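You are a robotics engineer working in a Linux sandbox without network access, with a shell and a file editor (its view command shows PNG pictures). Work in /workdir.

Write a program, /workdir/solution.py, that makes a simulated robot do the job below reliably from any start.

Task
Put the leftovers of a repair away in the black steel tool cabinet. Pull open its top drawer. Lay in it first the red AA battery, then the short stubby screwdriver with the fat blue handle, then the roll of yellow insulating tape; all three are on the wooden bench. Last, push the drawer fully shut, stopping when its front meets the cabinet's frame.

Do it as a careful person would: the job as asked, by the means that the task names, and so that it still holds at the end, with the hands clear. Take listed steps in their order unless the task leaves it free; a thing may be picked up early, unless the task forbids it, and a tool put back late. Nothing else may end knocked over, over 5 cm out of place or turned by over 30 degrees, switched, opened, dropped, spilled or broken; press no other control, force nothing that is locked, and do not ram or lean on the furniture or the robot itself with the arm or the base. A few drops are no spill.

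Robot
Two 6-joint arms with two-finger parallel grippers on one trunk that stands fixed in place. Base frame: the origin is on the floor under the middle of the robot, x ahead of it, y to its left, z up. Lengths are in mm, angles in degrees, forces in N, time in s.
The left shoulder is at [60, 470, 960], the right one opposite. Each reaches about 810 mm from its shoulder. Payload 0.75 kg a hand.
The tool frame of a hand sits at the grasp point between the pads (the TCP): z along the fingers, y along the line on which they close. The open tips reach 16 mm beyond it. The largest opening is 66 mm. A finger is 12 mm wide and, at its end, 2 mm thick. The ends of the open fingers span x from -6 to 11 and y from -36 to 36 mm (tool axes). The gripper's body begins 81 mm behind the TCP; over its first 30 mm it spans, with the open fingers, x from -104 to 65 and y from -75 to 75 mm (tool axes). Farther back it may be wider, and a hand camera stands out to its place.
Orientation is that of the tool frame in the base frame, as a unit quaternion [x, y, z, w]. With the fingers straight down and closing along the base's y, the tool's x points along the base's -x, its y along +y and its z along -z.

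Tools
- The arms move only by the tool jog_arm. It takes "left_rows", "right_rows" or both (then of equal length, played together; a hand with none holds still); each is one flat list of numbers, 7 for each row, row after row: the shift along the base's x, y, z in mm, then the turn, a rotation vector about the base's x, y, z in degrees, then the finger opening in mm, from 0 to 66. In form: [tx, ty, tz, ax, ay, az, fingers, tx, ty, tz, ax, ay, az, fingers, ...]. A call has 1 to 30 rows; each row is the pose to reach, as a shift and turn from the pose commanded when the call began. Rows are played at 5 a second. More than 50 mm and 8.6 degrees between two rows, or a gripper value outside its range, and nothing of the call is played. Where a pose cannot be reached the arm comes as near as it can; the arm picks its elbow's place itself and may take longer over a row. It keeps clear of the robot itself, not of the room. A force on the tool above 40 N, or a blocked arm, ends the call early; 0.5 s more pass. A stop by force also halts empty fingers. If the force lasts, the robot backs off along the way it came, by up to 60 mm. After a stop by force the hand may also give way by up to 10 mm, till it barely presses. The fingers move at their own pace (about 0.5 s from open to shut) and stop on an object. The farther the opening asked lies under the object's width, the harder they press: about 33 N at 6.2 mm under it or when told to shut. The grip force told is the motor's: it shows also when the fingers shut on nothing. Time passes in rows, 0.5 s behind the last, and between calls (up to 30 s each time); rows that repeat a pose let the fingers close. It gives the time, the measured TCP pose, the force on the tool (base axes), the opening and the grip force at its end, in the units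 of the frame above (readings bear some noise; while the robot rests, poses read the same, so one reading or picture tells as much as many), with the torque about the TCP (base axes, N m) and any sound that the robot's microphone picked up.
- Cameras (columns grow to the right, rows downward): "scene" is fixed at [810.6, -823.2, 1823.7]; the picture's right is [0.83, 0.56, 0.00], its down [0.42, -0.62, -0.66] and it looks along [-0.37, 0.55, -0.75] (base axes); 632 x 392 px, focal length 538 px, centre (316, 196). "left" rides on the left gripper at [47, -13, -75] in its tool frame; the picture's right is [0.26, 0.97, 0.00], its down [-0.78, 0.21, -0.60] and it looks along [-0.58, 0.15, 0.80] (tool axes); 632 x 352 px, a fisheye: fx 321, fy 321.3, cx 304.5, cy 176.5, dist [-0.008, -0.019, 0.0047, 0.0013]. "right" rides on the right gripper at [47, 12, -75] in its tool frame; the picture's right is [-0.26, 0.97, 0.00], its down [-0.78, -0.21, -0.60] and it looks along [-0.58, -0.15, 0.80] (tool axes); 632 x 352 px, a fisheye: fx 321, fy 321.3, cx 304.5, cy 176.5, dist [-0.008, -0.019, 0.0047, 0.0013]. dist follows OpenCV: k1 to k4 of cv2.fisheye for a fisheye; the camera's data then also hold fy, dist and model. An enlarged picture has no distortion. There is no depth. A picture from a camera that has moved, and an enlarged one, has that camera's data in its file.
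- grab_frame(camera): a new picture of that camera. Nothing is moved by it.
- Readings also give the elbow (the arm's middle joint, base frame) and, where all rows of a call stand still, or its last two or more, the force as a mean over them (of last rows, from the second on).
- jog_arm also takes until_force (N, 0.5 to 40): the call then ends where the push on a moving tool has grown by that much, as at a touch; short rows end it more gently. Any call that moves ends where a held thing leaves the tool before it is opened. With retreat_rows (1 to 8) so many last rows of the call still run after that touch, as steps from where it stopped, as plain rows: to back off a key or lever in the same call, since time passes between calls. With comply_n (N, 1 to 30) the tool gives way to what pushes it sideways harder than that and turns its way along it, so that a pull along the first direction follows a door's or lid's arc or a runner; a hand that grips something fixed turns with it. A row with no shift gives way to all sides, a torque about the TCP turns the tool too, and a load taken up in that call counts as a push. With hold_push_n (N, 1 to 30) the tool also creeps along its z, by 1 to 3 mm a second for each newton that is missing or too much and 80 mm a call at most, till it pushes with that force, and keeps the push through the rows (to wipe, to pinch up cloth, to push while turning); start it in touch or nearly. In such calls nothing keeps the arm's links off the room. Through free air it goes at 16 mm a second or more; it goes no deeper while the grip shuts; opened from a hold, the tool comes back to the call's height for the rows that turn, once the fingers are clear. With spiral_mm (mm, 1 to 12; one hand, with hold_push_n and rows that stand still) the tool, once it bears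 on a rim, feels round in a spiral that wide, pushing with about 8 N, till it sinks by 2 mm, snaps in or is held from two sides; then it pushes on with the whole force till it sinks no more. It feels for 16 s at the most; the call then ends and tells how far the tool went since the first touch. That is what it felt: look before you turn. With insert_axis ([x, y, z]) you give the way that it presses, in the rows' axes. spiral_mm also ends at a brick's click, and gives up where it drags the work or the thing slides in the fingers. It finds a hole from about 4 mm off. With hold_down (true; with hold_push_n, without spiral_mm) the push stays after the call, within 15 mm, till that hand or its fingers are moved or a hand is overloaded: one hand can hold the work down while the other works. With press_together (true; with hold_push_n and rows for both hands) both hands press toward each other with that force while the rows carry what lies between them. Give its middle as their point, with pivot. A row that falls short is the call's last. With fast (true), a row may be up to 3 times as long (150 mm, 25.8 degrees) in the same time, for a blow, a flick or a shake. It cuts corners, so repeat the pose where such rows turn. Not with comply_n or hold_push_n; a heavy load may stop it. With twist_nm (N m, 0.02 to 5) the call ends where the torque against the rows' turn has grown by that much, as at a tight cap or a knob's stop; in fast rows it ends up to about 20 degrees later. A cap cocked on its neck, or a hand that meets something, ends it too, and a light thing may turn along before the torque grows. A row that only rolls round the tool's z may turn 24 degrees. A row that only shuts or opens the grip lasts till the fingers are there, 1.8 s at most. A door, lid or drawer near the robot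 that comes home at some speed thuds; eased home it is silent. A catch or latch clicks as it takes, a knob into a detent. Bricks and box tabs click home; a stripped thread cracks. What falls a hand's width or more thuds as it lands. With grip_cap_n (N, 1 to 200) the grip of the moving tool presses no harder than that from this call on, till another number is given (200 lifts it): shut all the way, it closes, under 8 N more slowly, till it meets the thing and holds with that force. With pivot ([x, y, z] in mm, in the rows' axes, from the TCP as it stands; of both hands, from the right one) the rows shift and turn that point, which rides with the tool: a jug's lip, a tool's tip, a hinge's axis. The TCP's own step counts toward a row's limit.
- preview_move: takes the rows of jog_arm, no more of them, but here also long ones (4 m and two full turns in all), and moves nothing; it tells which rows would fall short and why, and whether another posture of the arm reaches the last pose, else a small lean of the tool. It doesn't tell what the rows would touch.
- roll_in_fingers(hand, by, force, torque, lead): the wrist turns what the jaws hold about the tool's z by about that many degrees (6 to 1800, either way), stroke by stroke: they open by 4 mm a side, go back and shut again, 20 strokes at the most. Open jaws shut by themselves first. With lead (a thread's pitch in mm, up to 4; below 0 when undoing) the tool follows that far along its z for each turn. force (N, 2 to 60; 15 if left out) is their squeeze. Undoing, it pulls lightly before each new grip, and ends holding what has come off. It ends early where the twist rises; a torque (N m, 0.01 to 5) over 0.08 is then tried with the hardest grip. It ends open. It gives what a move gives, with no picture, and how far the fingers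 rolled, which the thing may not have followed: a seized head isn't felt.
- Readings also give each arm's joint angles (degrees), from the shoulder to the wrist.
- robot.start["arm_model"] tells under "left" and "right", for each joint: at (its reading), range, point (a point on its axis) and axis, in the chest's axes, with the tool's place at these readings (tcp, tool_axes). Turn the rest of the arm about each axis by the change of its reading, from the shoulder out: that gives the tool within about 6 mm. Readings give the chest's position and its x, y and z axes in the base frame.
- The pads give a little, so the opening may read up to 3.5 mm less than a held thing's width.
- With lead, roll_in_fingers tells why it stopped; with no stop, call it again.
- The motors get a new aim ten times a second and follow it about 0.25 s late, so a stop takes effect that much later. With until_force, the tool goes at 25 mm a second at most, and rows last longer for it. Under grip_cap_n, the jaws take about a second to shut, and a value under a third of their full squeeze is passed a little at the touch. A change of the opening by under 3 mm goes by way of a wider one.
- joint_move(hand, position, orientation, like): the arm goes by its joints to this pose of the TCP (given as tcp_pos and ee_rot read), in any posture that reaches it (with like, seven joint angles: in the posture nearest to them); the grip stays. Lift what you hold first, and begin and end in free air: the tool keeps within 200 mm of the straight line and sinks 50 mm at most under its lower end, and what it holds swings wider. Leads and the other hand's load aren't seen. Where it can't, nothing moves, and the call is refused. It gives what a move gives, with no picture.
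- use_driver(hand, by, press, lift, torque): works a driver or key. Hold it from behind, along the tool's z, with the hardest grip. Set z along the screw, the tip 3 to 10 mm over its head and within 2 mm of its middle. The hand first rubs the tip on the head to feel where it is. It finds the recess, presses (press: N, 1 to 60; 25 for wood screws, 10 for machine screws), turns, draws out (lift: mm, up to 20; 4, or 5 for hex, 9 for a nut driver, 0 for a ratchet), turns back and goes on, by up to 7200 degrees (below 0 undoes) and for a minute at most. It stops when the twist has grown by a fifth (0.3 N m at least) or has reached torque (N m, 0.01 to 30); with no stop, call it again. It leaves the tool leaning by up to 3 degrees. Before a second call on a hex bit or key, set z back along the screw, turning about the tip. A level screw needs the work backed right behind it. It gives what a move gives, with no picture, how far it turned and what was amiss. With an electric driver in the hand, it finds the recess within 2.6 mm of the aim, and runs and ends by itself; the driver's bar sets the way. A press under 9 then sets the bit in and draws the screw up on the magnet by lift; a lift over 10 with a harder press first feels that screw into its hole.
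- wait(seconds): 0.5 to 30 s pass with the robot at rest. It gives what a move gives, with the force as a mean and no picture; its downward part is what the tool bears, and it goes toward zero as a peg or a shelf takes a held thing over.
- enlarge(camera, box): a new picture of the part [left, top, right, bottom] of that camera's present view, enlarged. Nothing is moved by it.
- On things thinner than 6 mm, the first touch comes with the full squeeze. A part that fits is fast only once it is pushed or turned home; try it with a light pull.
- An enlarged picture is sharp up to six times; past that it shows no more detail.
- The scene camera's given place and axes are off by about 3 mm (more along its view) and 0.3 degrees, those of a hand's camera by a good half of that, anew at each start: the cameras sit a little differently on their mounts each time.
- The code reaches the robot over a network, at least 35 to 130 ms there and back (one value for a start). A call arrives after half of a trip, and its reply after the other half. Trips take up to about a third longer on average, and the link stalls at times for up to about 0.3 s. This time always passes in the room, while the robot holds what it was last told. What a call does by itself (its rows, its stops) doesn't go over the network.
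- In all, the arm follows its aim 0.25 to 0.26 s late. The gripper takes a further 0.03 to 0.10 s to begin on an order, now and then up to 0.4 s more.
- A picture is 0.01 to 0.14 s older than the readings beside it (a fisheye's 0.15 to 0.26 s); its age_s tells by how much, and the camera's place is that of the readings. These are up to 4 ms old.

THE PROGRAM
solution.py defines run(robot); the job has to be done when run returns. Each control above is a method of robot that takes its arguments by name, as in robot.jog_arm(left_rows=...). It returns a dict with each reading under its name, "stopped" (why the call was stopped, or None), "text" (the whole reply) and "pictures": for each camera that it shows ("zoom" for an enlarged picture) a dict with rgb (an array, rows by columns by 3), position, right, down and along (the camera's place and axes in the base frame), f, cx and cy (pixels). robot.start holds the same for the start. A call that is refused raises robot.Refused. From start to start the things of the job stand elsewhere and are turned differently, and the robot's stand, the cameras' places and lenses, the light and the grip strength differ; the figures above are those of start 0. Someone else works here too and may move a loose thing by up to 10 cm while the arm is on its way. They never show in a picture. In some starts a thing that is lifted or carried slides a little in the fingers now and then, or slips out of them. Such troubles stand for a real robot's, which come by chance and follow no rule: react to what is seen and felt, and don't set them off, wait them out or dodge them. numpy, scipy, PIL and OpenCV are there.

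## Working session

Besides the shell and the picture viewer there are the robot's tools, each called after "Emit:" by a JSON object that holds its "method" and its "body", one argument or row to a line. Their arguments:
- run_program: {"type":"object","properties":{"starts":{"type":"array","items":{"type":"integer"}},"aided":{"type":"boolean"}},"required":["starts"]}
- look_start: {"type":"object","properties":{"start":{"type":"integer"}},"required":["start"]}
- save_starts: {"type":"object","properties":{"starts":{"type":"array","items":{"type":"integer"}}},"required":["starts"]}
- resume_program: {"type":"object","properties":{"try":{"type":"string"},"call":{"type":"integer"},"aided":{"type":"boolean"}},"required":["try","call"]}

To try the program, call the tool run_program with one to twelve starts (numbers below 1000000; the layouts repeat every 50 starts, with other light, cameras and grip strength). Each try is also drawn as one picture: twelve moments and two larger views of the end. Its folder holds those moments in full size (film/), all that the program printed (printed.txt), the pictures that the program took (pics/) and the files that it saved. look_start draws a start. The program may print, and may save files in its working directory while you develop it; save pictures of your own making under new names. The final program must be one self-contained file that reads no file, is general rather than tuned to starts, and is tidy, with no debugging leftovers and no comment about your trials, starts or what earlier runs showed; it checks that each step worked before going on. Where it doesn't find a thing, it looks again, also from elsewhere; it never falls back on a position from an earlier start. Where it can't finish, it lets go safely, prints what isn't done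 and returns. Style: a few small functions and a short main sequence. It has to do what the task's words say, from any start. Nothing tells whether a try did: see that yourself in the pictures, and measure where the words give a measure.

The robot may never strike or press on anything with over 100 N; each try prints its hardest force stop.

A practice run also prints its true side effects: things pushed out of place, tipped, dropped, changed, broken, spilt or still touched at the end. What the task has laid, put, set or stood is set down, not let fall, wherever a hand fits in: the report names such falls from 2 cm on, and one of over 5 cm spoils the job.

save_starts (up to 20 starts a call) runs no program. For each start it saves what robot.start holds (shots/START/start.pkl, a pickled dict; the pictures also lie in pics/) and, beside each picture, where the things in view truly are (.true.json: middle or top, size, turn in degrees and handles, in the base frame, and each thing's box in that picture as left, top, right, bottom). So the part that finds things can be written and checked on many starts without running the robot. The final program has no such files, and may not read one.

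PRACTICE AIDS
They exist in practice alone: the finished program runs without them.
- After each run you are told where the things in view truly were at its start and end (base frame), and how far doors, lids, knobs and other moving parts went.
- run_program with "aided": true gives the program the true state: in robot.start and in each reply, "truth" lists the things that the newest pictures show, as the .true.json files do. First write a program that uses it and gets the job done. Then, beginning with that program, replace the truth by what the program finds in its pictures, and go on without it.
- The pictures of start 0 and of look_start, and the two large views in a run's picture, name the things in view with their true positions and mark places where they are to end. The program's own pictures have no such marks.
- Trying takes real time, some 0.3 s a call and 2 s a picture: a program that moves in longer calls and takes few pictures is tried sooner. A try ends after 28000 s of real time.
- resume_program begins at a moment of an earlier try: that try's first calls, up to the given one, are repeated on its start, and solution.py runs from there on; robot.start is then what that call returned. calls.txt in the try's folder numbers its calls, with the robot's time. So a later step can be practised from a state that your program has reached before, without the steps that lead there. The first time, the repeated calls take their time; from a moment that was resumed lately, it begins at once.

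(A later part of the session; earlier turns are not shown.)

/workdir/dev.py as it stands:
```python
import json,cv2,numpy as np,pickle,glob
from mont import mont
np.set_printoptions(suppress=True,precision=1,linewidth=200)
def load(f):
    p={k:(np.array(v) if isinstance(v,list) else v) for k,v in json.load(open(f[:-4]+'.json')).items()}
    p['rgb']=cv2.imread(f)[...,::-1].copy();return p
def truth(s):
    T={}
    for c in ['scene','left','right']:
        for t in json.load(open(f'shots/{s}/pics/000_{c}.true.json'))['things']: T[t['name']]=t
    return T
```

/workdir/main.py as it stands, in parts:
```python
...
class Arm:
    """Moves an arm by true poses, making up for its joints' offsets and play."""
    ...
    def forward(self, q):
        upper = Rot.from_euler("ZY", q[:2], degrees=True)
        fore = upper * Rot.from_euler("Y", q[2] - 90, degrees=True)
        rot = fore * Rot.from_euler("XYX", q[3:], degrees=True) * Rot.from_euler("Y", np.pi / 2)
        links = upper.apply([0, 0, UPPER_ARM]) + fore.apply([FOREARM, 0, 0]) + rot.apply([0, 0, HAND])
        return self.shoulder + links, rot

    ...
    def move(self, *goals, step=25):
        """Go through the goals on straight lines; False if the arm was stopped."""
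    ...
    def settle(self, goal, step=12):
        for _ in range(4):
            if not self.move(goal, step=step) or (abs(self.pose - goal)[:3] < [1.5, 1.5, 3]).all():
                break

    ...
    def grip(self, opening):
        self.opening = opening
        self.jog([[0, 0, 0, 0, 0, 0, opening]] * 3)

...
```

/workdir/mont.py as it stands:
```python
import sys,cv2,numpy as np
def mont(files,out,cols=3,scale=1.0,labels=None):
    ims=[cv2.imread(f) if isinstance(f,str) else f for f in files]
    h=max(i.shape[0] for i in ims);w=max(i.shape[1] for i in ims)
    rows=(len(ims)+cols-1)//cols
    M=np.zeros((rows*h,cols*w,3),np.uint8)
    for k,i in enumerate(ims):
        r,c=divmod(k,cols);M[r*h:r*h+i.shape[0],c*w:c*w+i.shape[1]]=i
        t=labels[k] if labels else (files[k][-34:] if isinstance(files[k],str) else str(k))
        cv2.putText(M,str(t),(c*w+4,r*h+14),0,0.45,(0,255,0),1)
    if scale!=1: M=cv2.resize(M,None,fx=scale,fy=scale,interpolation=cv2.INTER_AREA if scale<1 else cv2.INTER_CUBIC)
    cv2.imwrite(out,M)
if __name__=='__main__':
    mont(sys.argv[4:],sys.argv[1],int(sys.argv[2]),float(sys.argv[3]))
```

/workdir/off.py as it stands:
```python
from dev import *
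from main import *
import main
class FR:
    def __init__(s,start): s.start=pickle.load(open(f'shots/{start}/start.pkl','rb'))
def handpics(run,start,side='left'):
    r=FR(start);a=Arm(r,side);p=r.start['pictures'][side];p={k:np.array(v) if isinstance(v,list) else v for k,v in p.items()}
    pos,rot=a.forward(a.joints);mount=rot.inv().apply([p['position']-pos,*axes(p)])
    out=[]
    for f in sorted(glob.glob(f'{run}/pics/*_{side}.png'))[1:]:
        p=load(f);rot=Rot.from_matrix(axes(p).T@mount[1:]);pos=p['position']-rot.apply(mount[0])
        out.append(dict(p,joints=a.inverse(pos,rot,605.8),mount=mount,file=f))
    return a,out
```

```bash
cd /workdir; sed -n '/GRIP right 60/,$p' runs/012_start0/log.txt | awk '!/  jog/ || /!!/' | cut -c1-250; ls runs/012_start0
```

```text
[57 80s] GRIP right 60 -> None 59.5
[64 98s] SETTLE right [ 539.4 -170.   788.     0.1    0.     0. ] -> None off [ 0.5  1.   0.9  0.2  0.3 -0.3]
[84 133s] FIND_SLIDE [..] [ 551.8 -317.3    0.     0.1] 306.84 -> 312.84 TRUE [249.0, -315.0, 782.0] 294.7
[84 133s] SURVEY_DRAWER . -> None 5371
[86 133s] FIT . battery <(197, 3)> 857 None -> (0.76,[370.3 272.4 856.5  21.4]) 
[86 133s] DETECT . battery 850 . -> [370.3 272.4 856.5  21.4] TRUE [384.0, 274.0, 857.0] -163.0 tilt 0
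[86 133s] LOCATE . battery [378.  283.2 856.9] -> ([370.3 272.4 856.5  21.4],850) 
[86 133s] PLAN_LAY . battery -> ([ 377.1 -183.2  754.3  -84.3    0.    45. ],[ 377.8 -189.6  745.   -84.3]) 
[86 133s] PLAN_GRASP . battery [370.3 272.4 856.5  21.4] 850 -> [364.2 270.2 865.7  20.    0.   45. ] 
[89 141s] SETTLE left [298.5 246.2 920.7  20.    0.   45. ] -> None off [-0.5  1.3 -1.6 -0.   0.2  0.1]
[92 142s] FIT . battery <(349, 3)> 857 21.38 -> (0.43,[382.  274.5 854.3  18.1]) 
[92 142s] DETECT . battery 850 . 21.38 -> [382.  274.5 854.3  18.1] TRUE [384.0, 274.0, 857.0] -163.0 tilt 0
[95 147s] SETTLE left [376.  272.3 873.6  20.    0.   45. ] -> None off [ 1.  -1.   0.1  0.3 -0.4  0.1]
[99 150s] FEEL left [376.  272.3 863.6  20.    0.   45. ] (0,0,-12) -> True off [ 0.6 -0.2  7.   0.1 -0.5  0.3]
[100 151s] GRIP left 0 -> None 13.3
[100 151s] PICK . battery [370.3 272.4 856.5  21.4] 850 -> True 
[100 151s] PLAN_LAY . battery 0 45.38 -> ([ 377.1 -183.2  754.3  -84.3    0.    45. ],[ 377.8 -189.6  745.   -84.3]) 
[102 160s]   jog l 26 [   8.2 -443.8 -111. ] -> [ 375.6 -181.7  799.9] F [-17  27   4] gap 13.3 q [ 31  26  40 -36] !! ['left hand out of reach, approached as far as the arm can: row 26 (row 26: joint 2 at its end (1 is at the shoulder); short by 9.0
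[104 162s]   jog l 4 [ -1.7   4.4 -53.8] -> [ 372.5 -181.5  777.5] F [-6 11  3] gap 13.3 q [ 35  27  35 -38] !! ['left hand out of reach, approached as far as the arm can: row 3 (row 3: joint 2 at its end (1 is at the shoulder); short by 8.0 mm and 0
[105 162s]   jog l 2 [  0.3  -3.3 -20.7] -> [ 371.8 -180.3  770.6] F [  6 -10   1] gap 13.3 q [ 36  28  34 -39] !! ['left hand out of reach, approached as far as the arm can: row 1 (row 1: joint 2 at its end (1 is at the shoulder); short by 9.0 mm an
[106 163s]   jog l 1 [  3.4  -3.3 -15.7] -> [ 370.9 -179.2  766.8] F [  7 -11  -1] gap 13.3 q [ 37  28  34 -40] !! ['left hand out of reach, approached as far as the arm can: row 1 (row 1: joint 2 at its end (1 is at the shoulder); short by 15.0 mm a
[106 163s] FEEL left [ 377.1 -183.2  754.3  -84.3    0.    45. ] (0,0,-20) -> True off [-4.8  8.1 19.3  0.2 -0.3 -1.1]
[107 164s] GRIP left 25.30 -> None 24.9
[108 166s] LAY . battery [370.3 272.4 856.5  21.4] -> True 
[124 185s] FIND_SLIDE [..] [ 551.8 -317.3    0.     0.1] 312.84 -> 312.34 TRUE [249.0, -315.0, 782.0] 294.7
[124 185s] SURVEY_DRAWER . -> None 6145
[124 185s] PUT_AWAY . battery -> None TRUE [380.0, -173.0, 745.0] 95.0 tilt 13
[126 185s] FIT . screwdriver <(163, 3)> 867 None -> (0.67,[515.  199.8 867.2 184.8]) 
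[126 185s] DETECT . screwdriver 850 . -> [515.  199.8 867.2 184.8] TRUE [521.0, 202.0, 866.0] -174.0 tilt 0
[126 185s] LOCATE . screwdriver [521.3 212.9 867. ] -> ([515.  199.8 867.2 184.8],850) 
[126 185s] PLAN_LAY . screwdriver -> ([ 322.3 -119.7  755.4  -86.     0.    20. ],[ 322.1 -117.7  755.   -86. ]) 
[126 185s] PLAN_GRASP . screwdriver [515.  199.8 867.2 184.8] 850 -> [517.  199.9 867.6   4.3   0.   20. ] 
[130 192s] SETTLE left [478.9 197.1 922.6   4.3   0.   20. ] -> None off [-1.2  0.7 -2.7 -0.2  0.2 -0.4]
[133 193s] FIT . screwdriver <(198, 3)> 867 184.85 -> (4.12,[594.9 209.1 850.2 181.3]) 
[133 193s] FIT . screwdriver <(396, 3)> 867 184.85 -> (0.48,[516.  201.4 866.3 186.2]) 
[133 193s] DETECT . screwdriver 850 . 184.85 -> [516.  201.4 866.3 186.2] TRUE [521.0, 202.0, 866.0] -174.0 tilt 0
[136 197s] SETTLE left [518.  201.6 876.7   4.3   0.   20. ] -> None off [-0.3  0.  -2.4  0.2  0.1  0. ]
[139 199s] FEEL left [518.  201.6 866.7   4.3   0.   20. ] (0,0,-12) -> True off [ 0.6 -0.   6.7 -0.5 -0.   0.3]
[140 200s] GRIP left 0 -> None 32.9
[140 200s] PICK . screwdriver [515.  199.8 867.2 184.8] 850 -> True 
[140 200s] PLAN_LAY . screwdriver 180 20.39 -> ([ 322.6 -127.7  755.4  -76.3    0.    20. ],[ 322.1 -125.7  755.   103.7]) 
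[150 214s] FEEL left [ 322.6 -127.7  755.4  -76.3    0.    20. ] (0,0,-20) -> True off [ 0.1 -2.3 17.8  0.2 -0.2  0.8]
[151 215s] GRIP left 44.70 -> None 44.3
[152 217s] LAY . screwdriver [515.  199.8 867.2 184.8] -> True 
[168 235s] FIND_SLIDE [..] [ 551.8 -317.3    0.     0.1] 312.34 -> 341.84 TRUE [221.0, -315.0, 782.0] 322.6
[168 235s] SURVEY_DRAWER . -> None 5807
[168 235s] PUT_AWAY . screwdriver -> None TRUE [320.0, -118.0, 755.0] 113.0 tilt 42
[170 235s] FIT . tape <(211, 3)> 859.50 0 -> (0.38,[612.3 175.5 860.2  -0.6]) 
[170 235s] DETECT . tape 850 . -> [612.3 175.5 860.2  -0.6] TRUE [618.0, 178.0, 859.0] 140.0 tilt 0
[170 235s] LOCATE . tape [619.1 188.2 859.8] -> ([612.3 175.5 860.2  -0.6],850) 
[170 235s] PLAN_LAY . tape -> ([ 394.2 -194.2  753.6  -53.2    0.    50. ],[ 396.8 -197.6  747.5  -53.2]) 
[170 235s] PLAN_GRASP . tape [612.3 175.5 860.2  -0.6] 850 -> [609.5 178.6 866.3 -48.1   0.   50. ] 
[172 241s] SETTLE left [556.3 237.8 921.3 -48.1   0.   50. ] -> None off [-0.1 -1.1  1.4 -0.5 -0.5  0.1]
[175 242s] FIT . tape <(712, 3)> 859.50 0 -> (0.46,[609.9 177.7 865.8   0.3]) 
[175 242s] DETECT . tape 850 . -0.57 -> [609.9 177.7 865.8   0.3] TRUE [618.0, 178.0, 859.0] 140.0 tilt 0
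[179 246s] SETTLE left [588.4 201.7 882.  -48.1   0.   50. ] -> None off [-0.1 -0.4 -1.   0.   0.1 -0.1]
[183 251s] SETTLE left [607.1 180.9 880.  -48.1   0.   50. ] -> None off [ 0.3  0.3 -0.9 -0.4  0.  -0. ]
[189 255s] FEEL left [607.1 180.9 872.  -48.1   0.   50. ] (0,0,-12) -> True off [ 1.2 -0.   2.  -0.2  0.2  0.6]
[190 257s] GRIP left 0 -> None 60.0
[190 257s] PICK . tape [612.3 175.5 860.2  -0.6] 850 -> True 
[190 257s] PLAN_LAY . tape 0 50.41 -> ([ 394.2 -194.2  753.6  -53.2    0.    50. ],[ 396.8 -197.6  747.5  -53.2]) 
[193 265s]   jog l 5 [ -2.5  -6.2 -31.9] -> [ 389.1 -196.1  796. ] F [-4 17  8] gap 59.8 q [  36  155  -26 -148] !! ['left hand out of reach, approached as far as the arm can: row 2 (row 2: joint 2 at its end (1 is at the shoulder); short by 4.0 mm a
[194 266s]   jog l 3 [ -4.4  -3.1 -36.2] -> [ 386.8 -194.5  785. ] F [ 3 -9  2] gap 59.8 q [  38  154  -24 -146] !! ['left hand out of reach, approached as far as the arm can: row 1 (row 1: joint 2 at its end (1 is at the shoulder); short by 11.0 mm 
[195 266s]   jog l 1 [ -1.9  -4.9 -15.9] -> [ 386.  -193.5  782.3] F [ 4 -7  2] gap 59.8 q [  38  153  -23 -145] !! ['left hand out of reach, approached as far as the arm can: row 1 (row 1: joint 2 at its end (1 is at the shoulder); short by 14.0 mm 
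[195 266s] FEEL left [ 394.2 -194.2  753.6  -53.2    0.    50. ] (0,0,-20) -> True off [-1.2  8.7 31.6  0.4  0.7 -0.4]
[196 268s] GRIP left 66 -> None 65.8
[197 270s] LAY . tape [612.3 175.5 860.2  -0.6] -> True 
[199 273s]   jog l 24 [  6.5 183.3  -3.3] -> [ 383.  -167.4  929.2] F [ 12 -32  -3] gap 65.8 q [  42  175  -40 -172] !! ['left hand out of reach, approached as far as the arm can: row 4 (row 4: joint 4, 6 at its end (1 is at the shoulder); short by 7
[202 275s]   jog l 17 [  7.1 163.2   4. ] -> [ 382.5 -163.8  931.3] F [ 2 -8 -6] gap 65.8 q [  43  175  -40 -172] !! ['left hand out of reach, approached as far as the arm can: row 1 (row 1: joint 4, 6 at its end (1 is at the shoulder); short by 12.0
[205 277s]   jog l 11 [  7.6 159.2   2.4] -> [ 381.7 -159.   938.3] F [ 12 -30  -1] gap 65.8 q [  44  175  -42 -172] !! ['left hand out of reach, approached as far as the arm can: row 1 (row 1: joint 4, 6 at its end (1 is at the shoulder); short by 1
[208 280s]   jog l 9 [  8.2 154.   -3.3] -> [385.4 -66.7 948.4] F [ 14 -27   0] gap 65.8 q [  50  175  -63 -172] !! ['left hand out of reach, approached as far as the arm can: row 6 (row 6: joint 4, 6 at its end (1 is at the shoulder); short by 9.0 m
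[213 285s] FIND_SLIDE [..] [ 551.8 -317.3    0.     0.1] 341.84 -> None TRUE [221.0, -315.0, 782.0] 322.6
[214 286s] GRIP left 66 -> None 65.8
[215 290s]   jog l 24 [-39.6 599.5  98.7] -> [ 366.   383.8 1015.7] F [14 -6  1] gap 65.8 q [ 111  175  -74 -168] !! ['left hand out of reach, approached as far as the arm can: row 16 (row 16: joint 4 at its end (1 is at the shoulder); short by 10.0 
[216 291s] GRIP right 14.20 -> None 13.9
calls.txt
film
film.png
log.txt
ov003_cab.png
ov038_cab.png
ov084_slide.png
ov124_slide.png
ov168_slide.png
ov213_slide.png
pics
printed.txt
solution.py
state124.pkl
state168.pkl
state84.pkl
```

View /workdir/runs/012_start0/film.png

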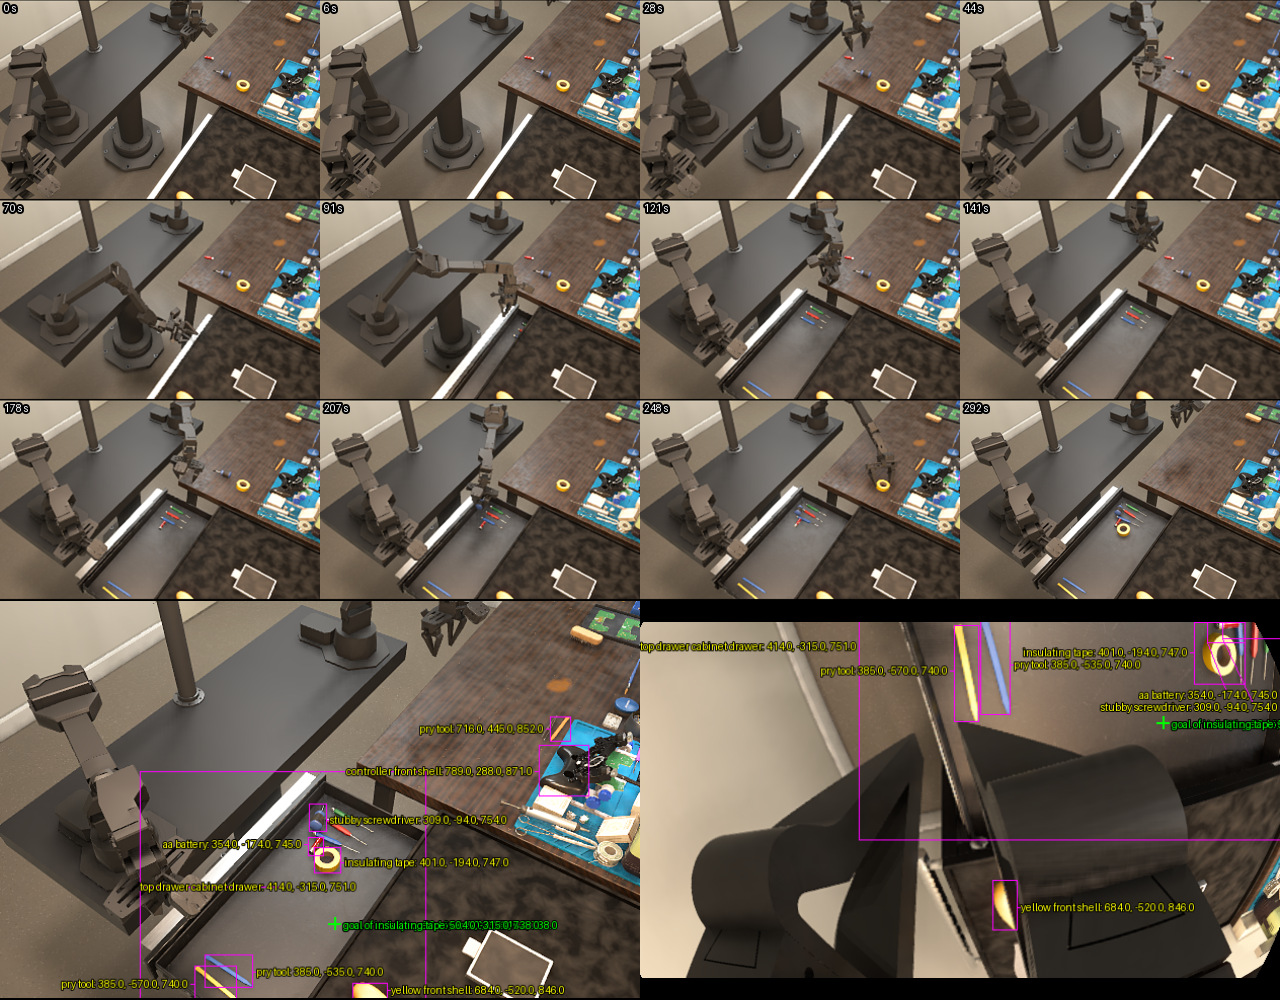

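```bash
cd /workdir && grep -n KINK lib0.py | head -2; cat > t13.py <<'EOF'
from off import *
for s in range(20):
    T=truth(s);H=np.array(T['top drawer cabinet drawer']['handles'][0]);p=load(f'shots/{s}/pics/000_scene.png')
    print(s,H[:2],*[(np.array(T[n].get('handles',[T[n]['centre']])[0])[:2]-H[:2],T[n]['yaw']) if n in T else None for n in ['aa battery','stubby screwdriver','insulating tape']],p['position'].round())
EOF
python3 t13.py | sed 's/array//g'; python3 mont.py tmp/m.png 1 0.6 runs/012_start0/ov038_cab.png runs/012_start0/ov084_slide.png runs/012_start0/ov168_slide.png
```

```text
40:UP,FORE,HAND,KINK=305.9,300.0,200.0,11.3
44:    el=sh+(A*Rot.from_euler('Y',q[1]+KINK,degrees=True)).apply([0,0,UP])
0 [ 544. -315.] (([-160.,  589.]), -163.0) (([-23., 517.]), -174.0) (([ 74., 493.]), 140.0) [ 811. -823. 1824.]
1 [ 544. -215.] (([-87., 475.]), 2.0) (([ -3., 429.]), -80.0) (([107., 461.]), -131.0) [ 985.  523. 1573.]
2 [ 644. -215.] (([-37., 546.]), 141.0) (([ 88., 514.]), -122.0) (([ 82., 384.]), -58.0) [1038. -658. 1824.]
3 [ 594. -265.] (([-121.,  553.]), -172.0) (([-38., 467.]), 165.0) (([-61., 390.]), -105.0) [ 934.  887. 1984.]
4 [ 644. -215.] (([-182.,  454.]), 11.0) (([-31., 434.]), 67.0) (([ 94., 564.]), -177.0) [-475.  752. 2139.]
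5 [ 594. -215.] (([-192.,  510.]), -133.0) (([-127.,  524.]), -59.0) (([ 58., 469.]), -45.0) [ 445. -862. 1760.]
6 [ 644. -165.] (([-102.,  502.]), 75.0) (([-57., 393.]), 174.0) (([ 31., 504.]), 170.0) [ 225. -721. 1744.]
7 [ 594. -165.] (([-158.,  561.]), 95.0) (([-147.,  437.]), -28.0) (([ 35., 555.]), -64.0) [ 404.  755. 2109.]
8 [ 594. -215.] (([-150.,  400.]), -177.0) (([ 62., 379.]), 146.0) (([ 39., 577.]), 151.0) [ 671.  729. 1605.]
9 [ 644. -265.] (([-181.,  558.]), 47.0) (([-106.,  435.]), 2.0) (([ 38., 407.]), -145.0) [ 766.  516. 1748.]
10 [ 644. -165.] (([-125.,  458.]), -90.0) (([-61., 414.]), 46.0) (([ 93., 462.]), -98.0) [ 347.  664. 1560.]
11 [ 644. -165.] (([-168.,  511.]), -117.0) (([-56., 518.]), 62.0) (([ 78., 516.]), -133.0) [-231.  507. 1931.]
12 [ 594. -265.] (([-126.,  492.]), 56.0) (([ 15., 500.]), 145.0) (([121., 530.]), 160.0) [-990. 1149. 2053.]
13 [ 644. -265.] (([-159.,  613.]), 119.0) (([-64., 485.]), 39.0) (([ 29., 394.]), -102.0) [1026. -902. 1674.]
14 [ 544. -315.] (([-69., 409.]), -36.0) (([ 31., 537.]), -146.0) (([139., 483.]), -9.0) [ 958.  317. 1776.]
15 [ 594. -165.] (([-148.,  406.]), -63.0) (([-60., 467.]), -125.0) (([ 57., 420.]), -146.0) [ 322. -784. 1760.]
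16 [ 544. -315.] (([-89., 600.]), -116.0) (([ 26., 472.]), 74.0) (([140., 523.]), 18.0) [ 995.  637. 2040.]
17 [ 644. -215.] (([-68., 525.]), -28.0) (([ 29., 455.]), -18.0) (([ 88., 535.]), -172.0) [ 996.  495. 1729.]
18 [ 644. -165.] (([-129.,  533.]), 91.0) (([-61., 441.]), -149.0) (([ 30., 567.]), 180.0) [ 397.  638. 1705.]
19 [ 694. -265.] (([-102.,  373.]), 42.0) (([-92., 521.]), -106.0) (([ 14., 523.]), 152.0) [ 923.  707. 1490.]
```

View /workdir/tmp/m.png

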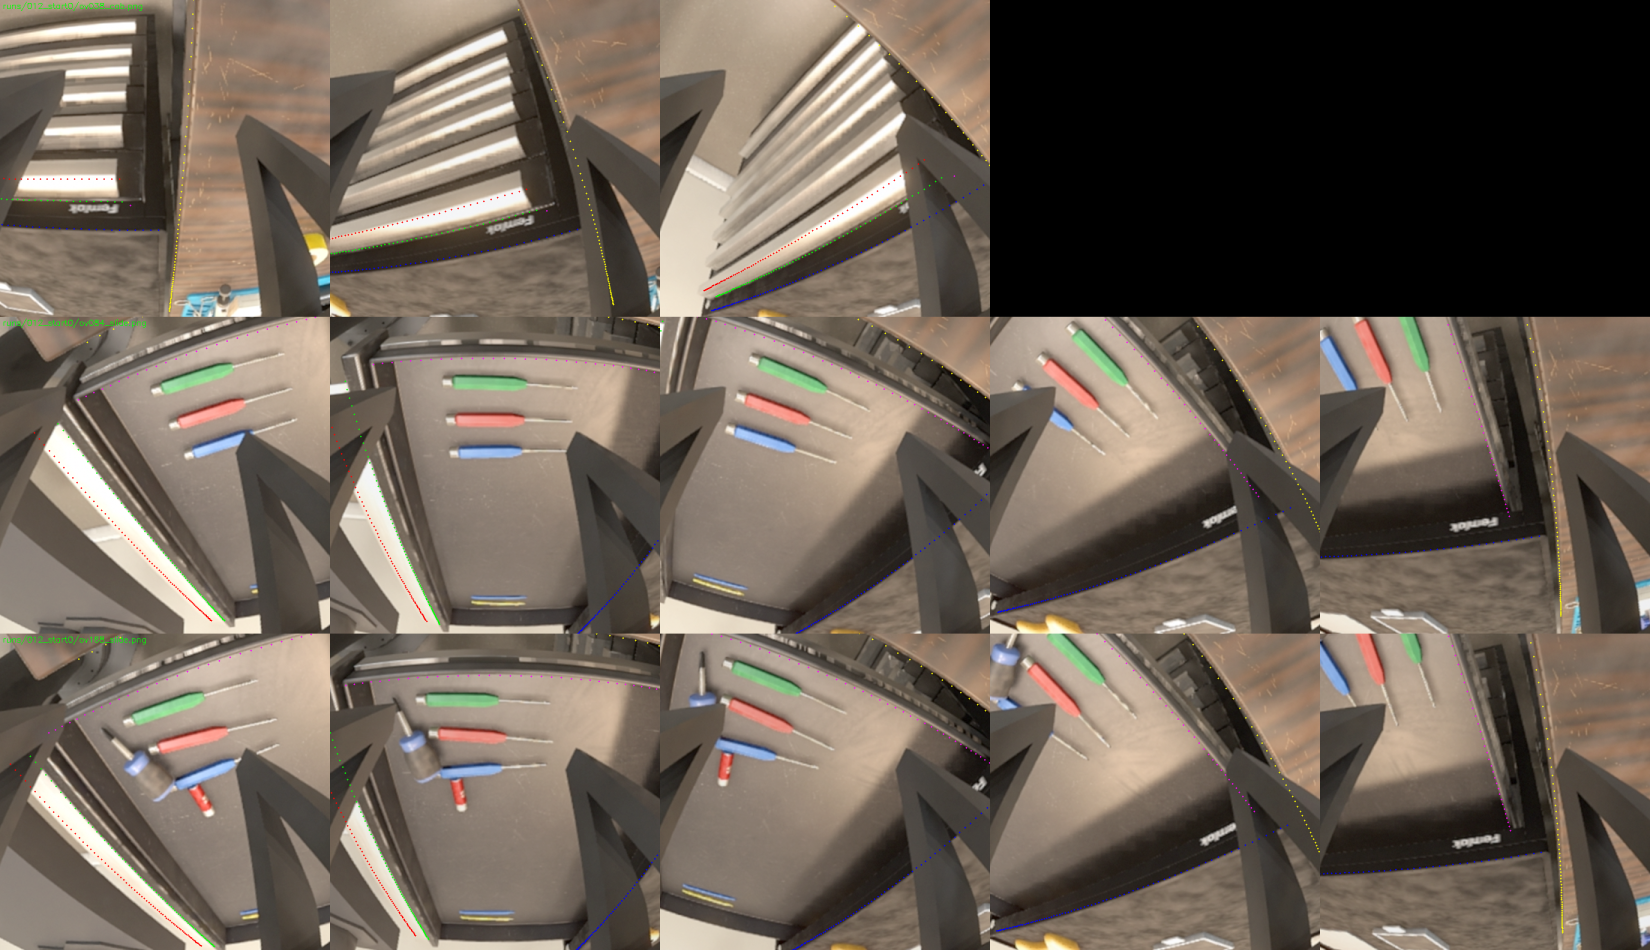

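```bash
cd /workdir && awk -F'[[ ]' '($2>=62&&$2<=68)||($2>=95&&$2<=101)||($2>=136&&$2<=150)||($2>=183&&$2<=192)' runs/012_start0/log.txt | grep jog | cut -c1-130; cat > e1.py <<'EOF'

def run(robot):
    np.set_printoptions(suppress=True,precision=1,linewidth=200)
    a=Arm(robot,'right');a.grip(0)
    for spin,roll in [(90,0),(0,0)]:
        a.move(np.array([300,-170,920,spin,roll,0.]));a.settle(np.array([300,-170,792,spin,roll,0.]))
        p,r=a.forward(a.joints+a.lead)
        for x in range(240,175,-5):
            t=robot.preview_move(right_rows=[float(x-p[0]),0,0,0,0,0,0])['text']
            print(spin,x,t[:150].replace('\n',' '))
            if 'body' in t:break
EOF
cat main.py e1.py > solution.py
```

```text
[62 97s]   jog r 10 [  -2.5   -1.9 -131.8] -> [ 537.2 -171.8  783.3] F [4 3 5] gap 0.2 q [54  0 71 32]
[63 97s]   jog r 1 [2.2 1.9 4.7] -> [ 537.7 -171.4  783.7] F [-22 -13   2] gap 0.2 q [54  0 71 32]
[64 98s]   jog r 1 [2.8 2.3 8.7] -> [ 539.9 -169.   788.9] F [-19 -12   1] gap 0.2 q [52  0 72 31]
[65 104s]   jog r 27 [-208.4    1.4    7.6] -> [ 337.1 -173.   790.3] F [ 15  11 -10] gap 0.2 q [107  -1  46  48]
[66 107s]   jog r 10 [-27.5   2.6  -2.6] -> [ 311.3 -170.8  790.5] F [14  8 -7] gap 0.2 q [111  -1  44  50]
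[67 108s]   jog r 3 [12.  -1.8  3.7] -> [ 314.2 -170.5  794.6] F [-4 -3 -7] gap 0.2 q [110   0  46  49]
[68 110s]   jog r 10 [  0.3   0.4 142.4] -> [ 318.5 -167.4  932. ] F [ 0  0 -8] gap 0.2 q [100   0  68  49]
[95 147s]   jog l 1 [-2.2  3.5 -1. ] -> [379.1 257.2 870.7] F [-1 -3  5] gap 36.1 q [128 -68  46 128]
[96 148s]   jog l 1 [-1.6  1.7 -5.9] -> [378.5 258.5 867.9] F [-1 -2 11] gap 36.0 q [129 -69  46 128]
[97 148s]   jog l 1 [-1.1 -0.9 -3.1] -> [378.5 258.3 867.7] F [-3  4 13] gap 35.6 q [129 -69  46 129]
[98 149s]   jog l 1 [-0.6 -0.  -3.1] -> [378.5 258.2 867.5] F [-7  5 17] gap 35.5 q [129 -69  46 129]
[99 150s]   jog l 1 [-0.6  0.1 -3.1] -> [378.5 258.  867.4] F [-5  2 22] gap 34.9 q [129 -69  46 129]
[100 151s]   jog l 3 [0. 0. 0.] -> [379.1 253.6 867.6] F [-2  2 16] gap 13.3 q [129 -70  45 129]
[101 154s]   jog l 4 [-6.8 -5.2 58.4] -> [364.9 259.2 899.9] F [  1   0 -10] gap 13.3 q [128 -61  50 119]
[136 197s]   jog l 1 [-2.6  0.3  3.3] -> [523.7 193.6 871.5] F [ 9 -5  3] gap 58.1 q [ 84 -18  49  52]
[137 197s]   jog l 1 [ -0.3   2.3 -12.7] -> [523.8 193.4 871.2] F [-1 -1 10] gap 57.2 q [ 84 -18  49  53]
[138 198s]   jog l 1 [ 0.1  0.2 -3. ] -> [524.  193.2 871. ] F [-1 -1 14] gap 56.9 q [ 84 -18  49  53]
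[139 199s]   jog l 1 [-0.1  0.4 -3. ] -> [524.5 193.5 870.6] F [ 0 -2 16] gap 57.0 q [ 84 -18  48  52]
[140 200s]   jog l 3 [0. 0. 0.] -> [524.2 191.8 870.7] F [-5  0 13] gap 32.9 q [ 84 -18  48  52]
[141 202s]   jog l 4 [-8.4 -3.4 60.5] -> [512.  196.6 894.4] F [ 2 -1 -9] gap 32.7 q [ 84 -17  52  51]
[142 207s]   jog l 21 [-191.6 -327.1 -105.4] -> [ 323.3 -129.8  808.4] F [-11  26   2] gap 32.7 q [ 40   4  59 -10]
[143 209s]   jog l 5 [ -0.9  -3.3 -36.9] -> [ 330.7 -136.6  784.4] F [ 3  3 11] gap 32.7 q [39  3 54 -9]
[144 210s]   jog l 1 [-6.3 -0.9 11.8] -> [ 325.4 -133.3  778.9] F [ 10 -12   1] gap 32.7 q [41  3 54 -9]
[145 210s]   jog l 1 [ -4.4   3.2 -17.3] -> [ 322.2 -132.5  778.1] F [-1 11  7] gap 32.7 q [40  2 55 -9]
[146 211s]   jog l 1 [ 2.4 -0.4 -3. ] -> [ 321.6 -132.7  774.6] F [-3 16 11] gap 32.7 q [40  3 55 -9]
[147 212s]   jog l 1 [ 1. -1. -3.] -> [ 322.5 -132.7  768.7] F [-6 23  9] gap 32.7 q [40  2 55 -9]
[148 213s]   jog l 1 [-1.3  0.  -7.6] -> [ 322.6 -136.   767.9] F [ 4 -3 11] gap 32.7 q [40  2 54 -9]
[149 213s]   jog l 1 [0.6 0.7 3. ] -> [ 322.6 -136.3  767.8] F [ 4 -1  8] gap 32.7 q [40  2 54 -9]
[150 214s]   jog l 1 [-0.4  3.4 -5.8] -> [ 322.6 -136.   767.4] F [ 14 -24  11] gap 32.7 q [40  3 53 -9]
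[183 251s]   jog l 1 [0.9 2.1 7.5] -> [609.9 178.4 871.5] F [ 8 -4 -4] gap 65.8 q [ 85  60  21 -74]
[184 252s]   jog l 1 [ -2.1  -0.8 -12.4] -> [611.7 177.9 872.7] F [4 0 2] gap 65.8 q [ 85  61  21 -75]
[185 252s]   jog l 1 [-2.6  0.4 -6.3] -> [611.4 178.1 872.1] F [ 3 -1  2] gap 65.8 q [ 85  61  21 -75]
[186 253s]   jog l 1 [-2.4  1.2 -9. ] -> [608.3 178.7 867.2] F [2 1 4] gap 65.8 q [ 86  62  21 -76]
[187 254s]   jog l 1 [ 0.7 -1.1 -3.3] -> [608.5 178.7 866.5] F [-18   8   9] gap 65.8 q [ 86  61  21 -75]
[188 254s]   jog l 1 [ 1.2  0.2 -3.2] -> [609.7 178.3 866.6] F [-14   7  13] gap 65.2 q [ 86  63  21 -77]
[189 255s]   jog l 1 [-0.4 -0.1 -2.9] -> [610.5 178.2 866.1] F [-15   7  12] gap 65.2 q [ 86  64  20 -78]
[190 257s]   jog l 3 [0. 0. 0.] -> [611.  178.  866.2] F [-14   7  12] gap 60.0 q [ 86  63  20 -77]
[191 258s]   jog l 4 [-2.   8.4 63.6] -> [604.  184.9 894. ] F [16 -8 -8] gap 60.0 q [ 87  54  22 -68]
[192 264s]   jog l 23 [-217.2 -384.4 -106.8] -> [ 388.1 -195.7  804.6] F [-11  28   6] gap 59.8 q [  37  156  -26 -148]
```

Emit:
{"method": "run_program", "body": {
  "starts": [0],
  "aided": true
}}

```text
start 0: the program ran to its end; ended at 20 s after 28 calls; force stops 0; side effects: none; picture: runs/013_start0/film.png
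truly, at the start (base frame, mm): top drawer cabinet drawer middle [737.0, -315.0, 751.0], slid to 0.0 (shut 0.0, open 435.0); aa battery middle [384.0, 274.0, 857.0], turned -163.0 degrees; stubby screwdriver middle [495.0, 199.0, 866.0], turned -174.0 degrees; insulating tape middle [618.0, 178.0, 859.0], turned 140.0 degrees; solder sucker plunger middle [698.0, 101.0, 865.0], slid to -0.0 (shut 0.0, open 36.0)
truly, at the end (base frame, mm): top drawer cabinet drawer middle [737.0, -315.0, 751.0], slid to 0.0 (shut 0.0, open 435.0); aa battery middle [384.0, 274.0, 857.0], turned -163.0 degrees; stubby screwdriver middle [495.0, 199.0, 866.0], turned -174.0 degrees; insulating tape middle [618.0, 178.0, 859.0], turned 140.0 degrees; solder sucker plunger middle [698.0, 101.0, 865.0], slid to -0.0 (shut 0.0, open 36.0)
truly, parts that move: top drawer cabinet drawer slides from 0 (shut) to 435 (open) mm: 0 at the start, 0 to 0 on the way, 0 at the end; solder sucker plunger slides from 0 (shut) to 36 (open) mm: -0 at the start, -0 to -0 on the way, -0 at the end
90 240 every row is in reach
90 235 every row is in reach
90 230 every row is in reach
90 225 every row is in reach
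90 220 every row is in reach
90 215 every row is in reach
90 210 every row is in reach
90 205 every row is in reach
90 200 every row is in reach
90 195 right hand would fall short: row 1 (row 1: the arm would meet the robot's body; short by 4.0 mm and 0.0 degrees; no clear posture reaches the last pos
0 240 every row is in reach
0 235 every row is in reach
0 230 every row is in reach
0 225 every row is in reach
0 220 every row is in reach
0 215 every row is in reach
0 210 every row is in reach
0 205 every row is in reach
0 200 every row is in reach
0 195 right hand would fall short: row 1 (row 1: the arm would meet the robot's body; short by 7.0 mm and 0.0 degrees; no clear posture reaches the last pos
```

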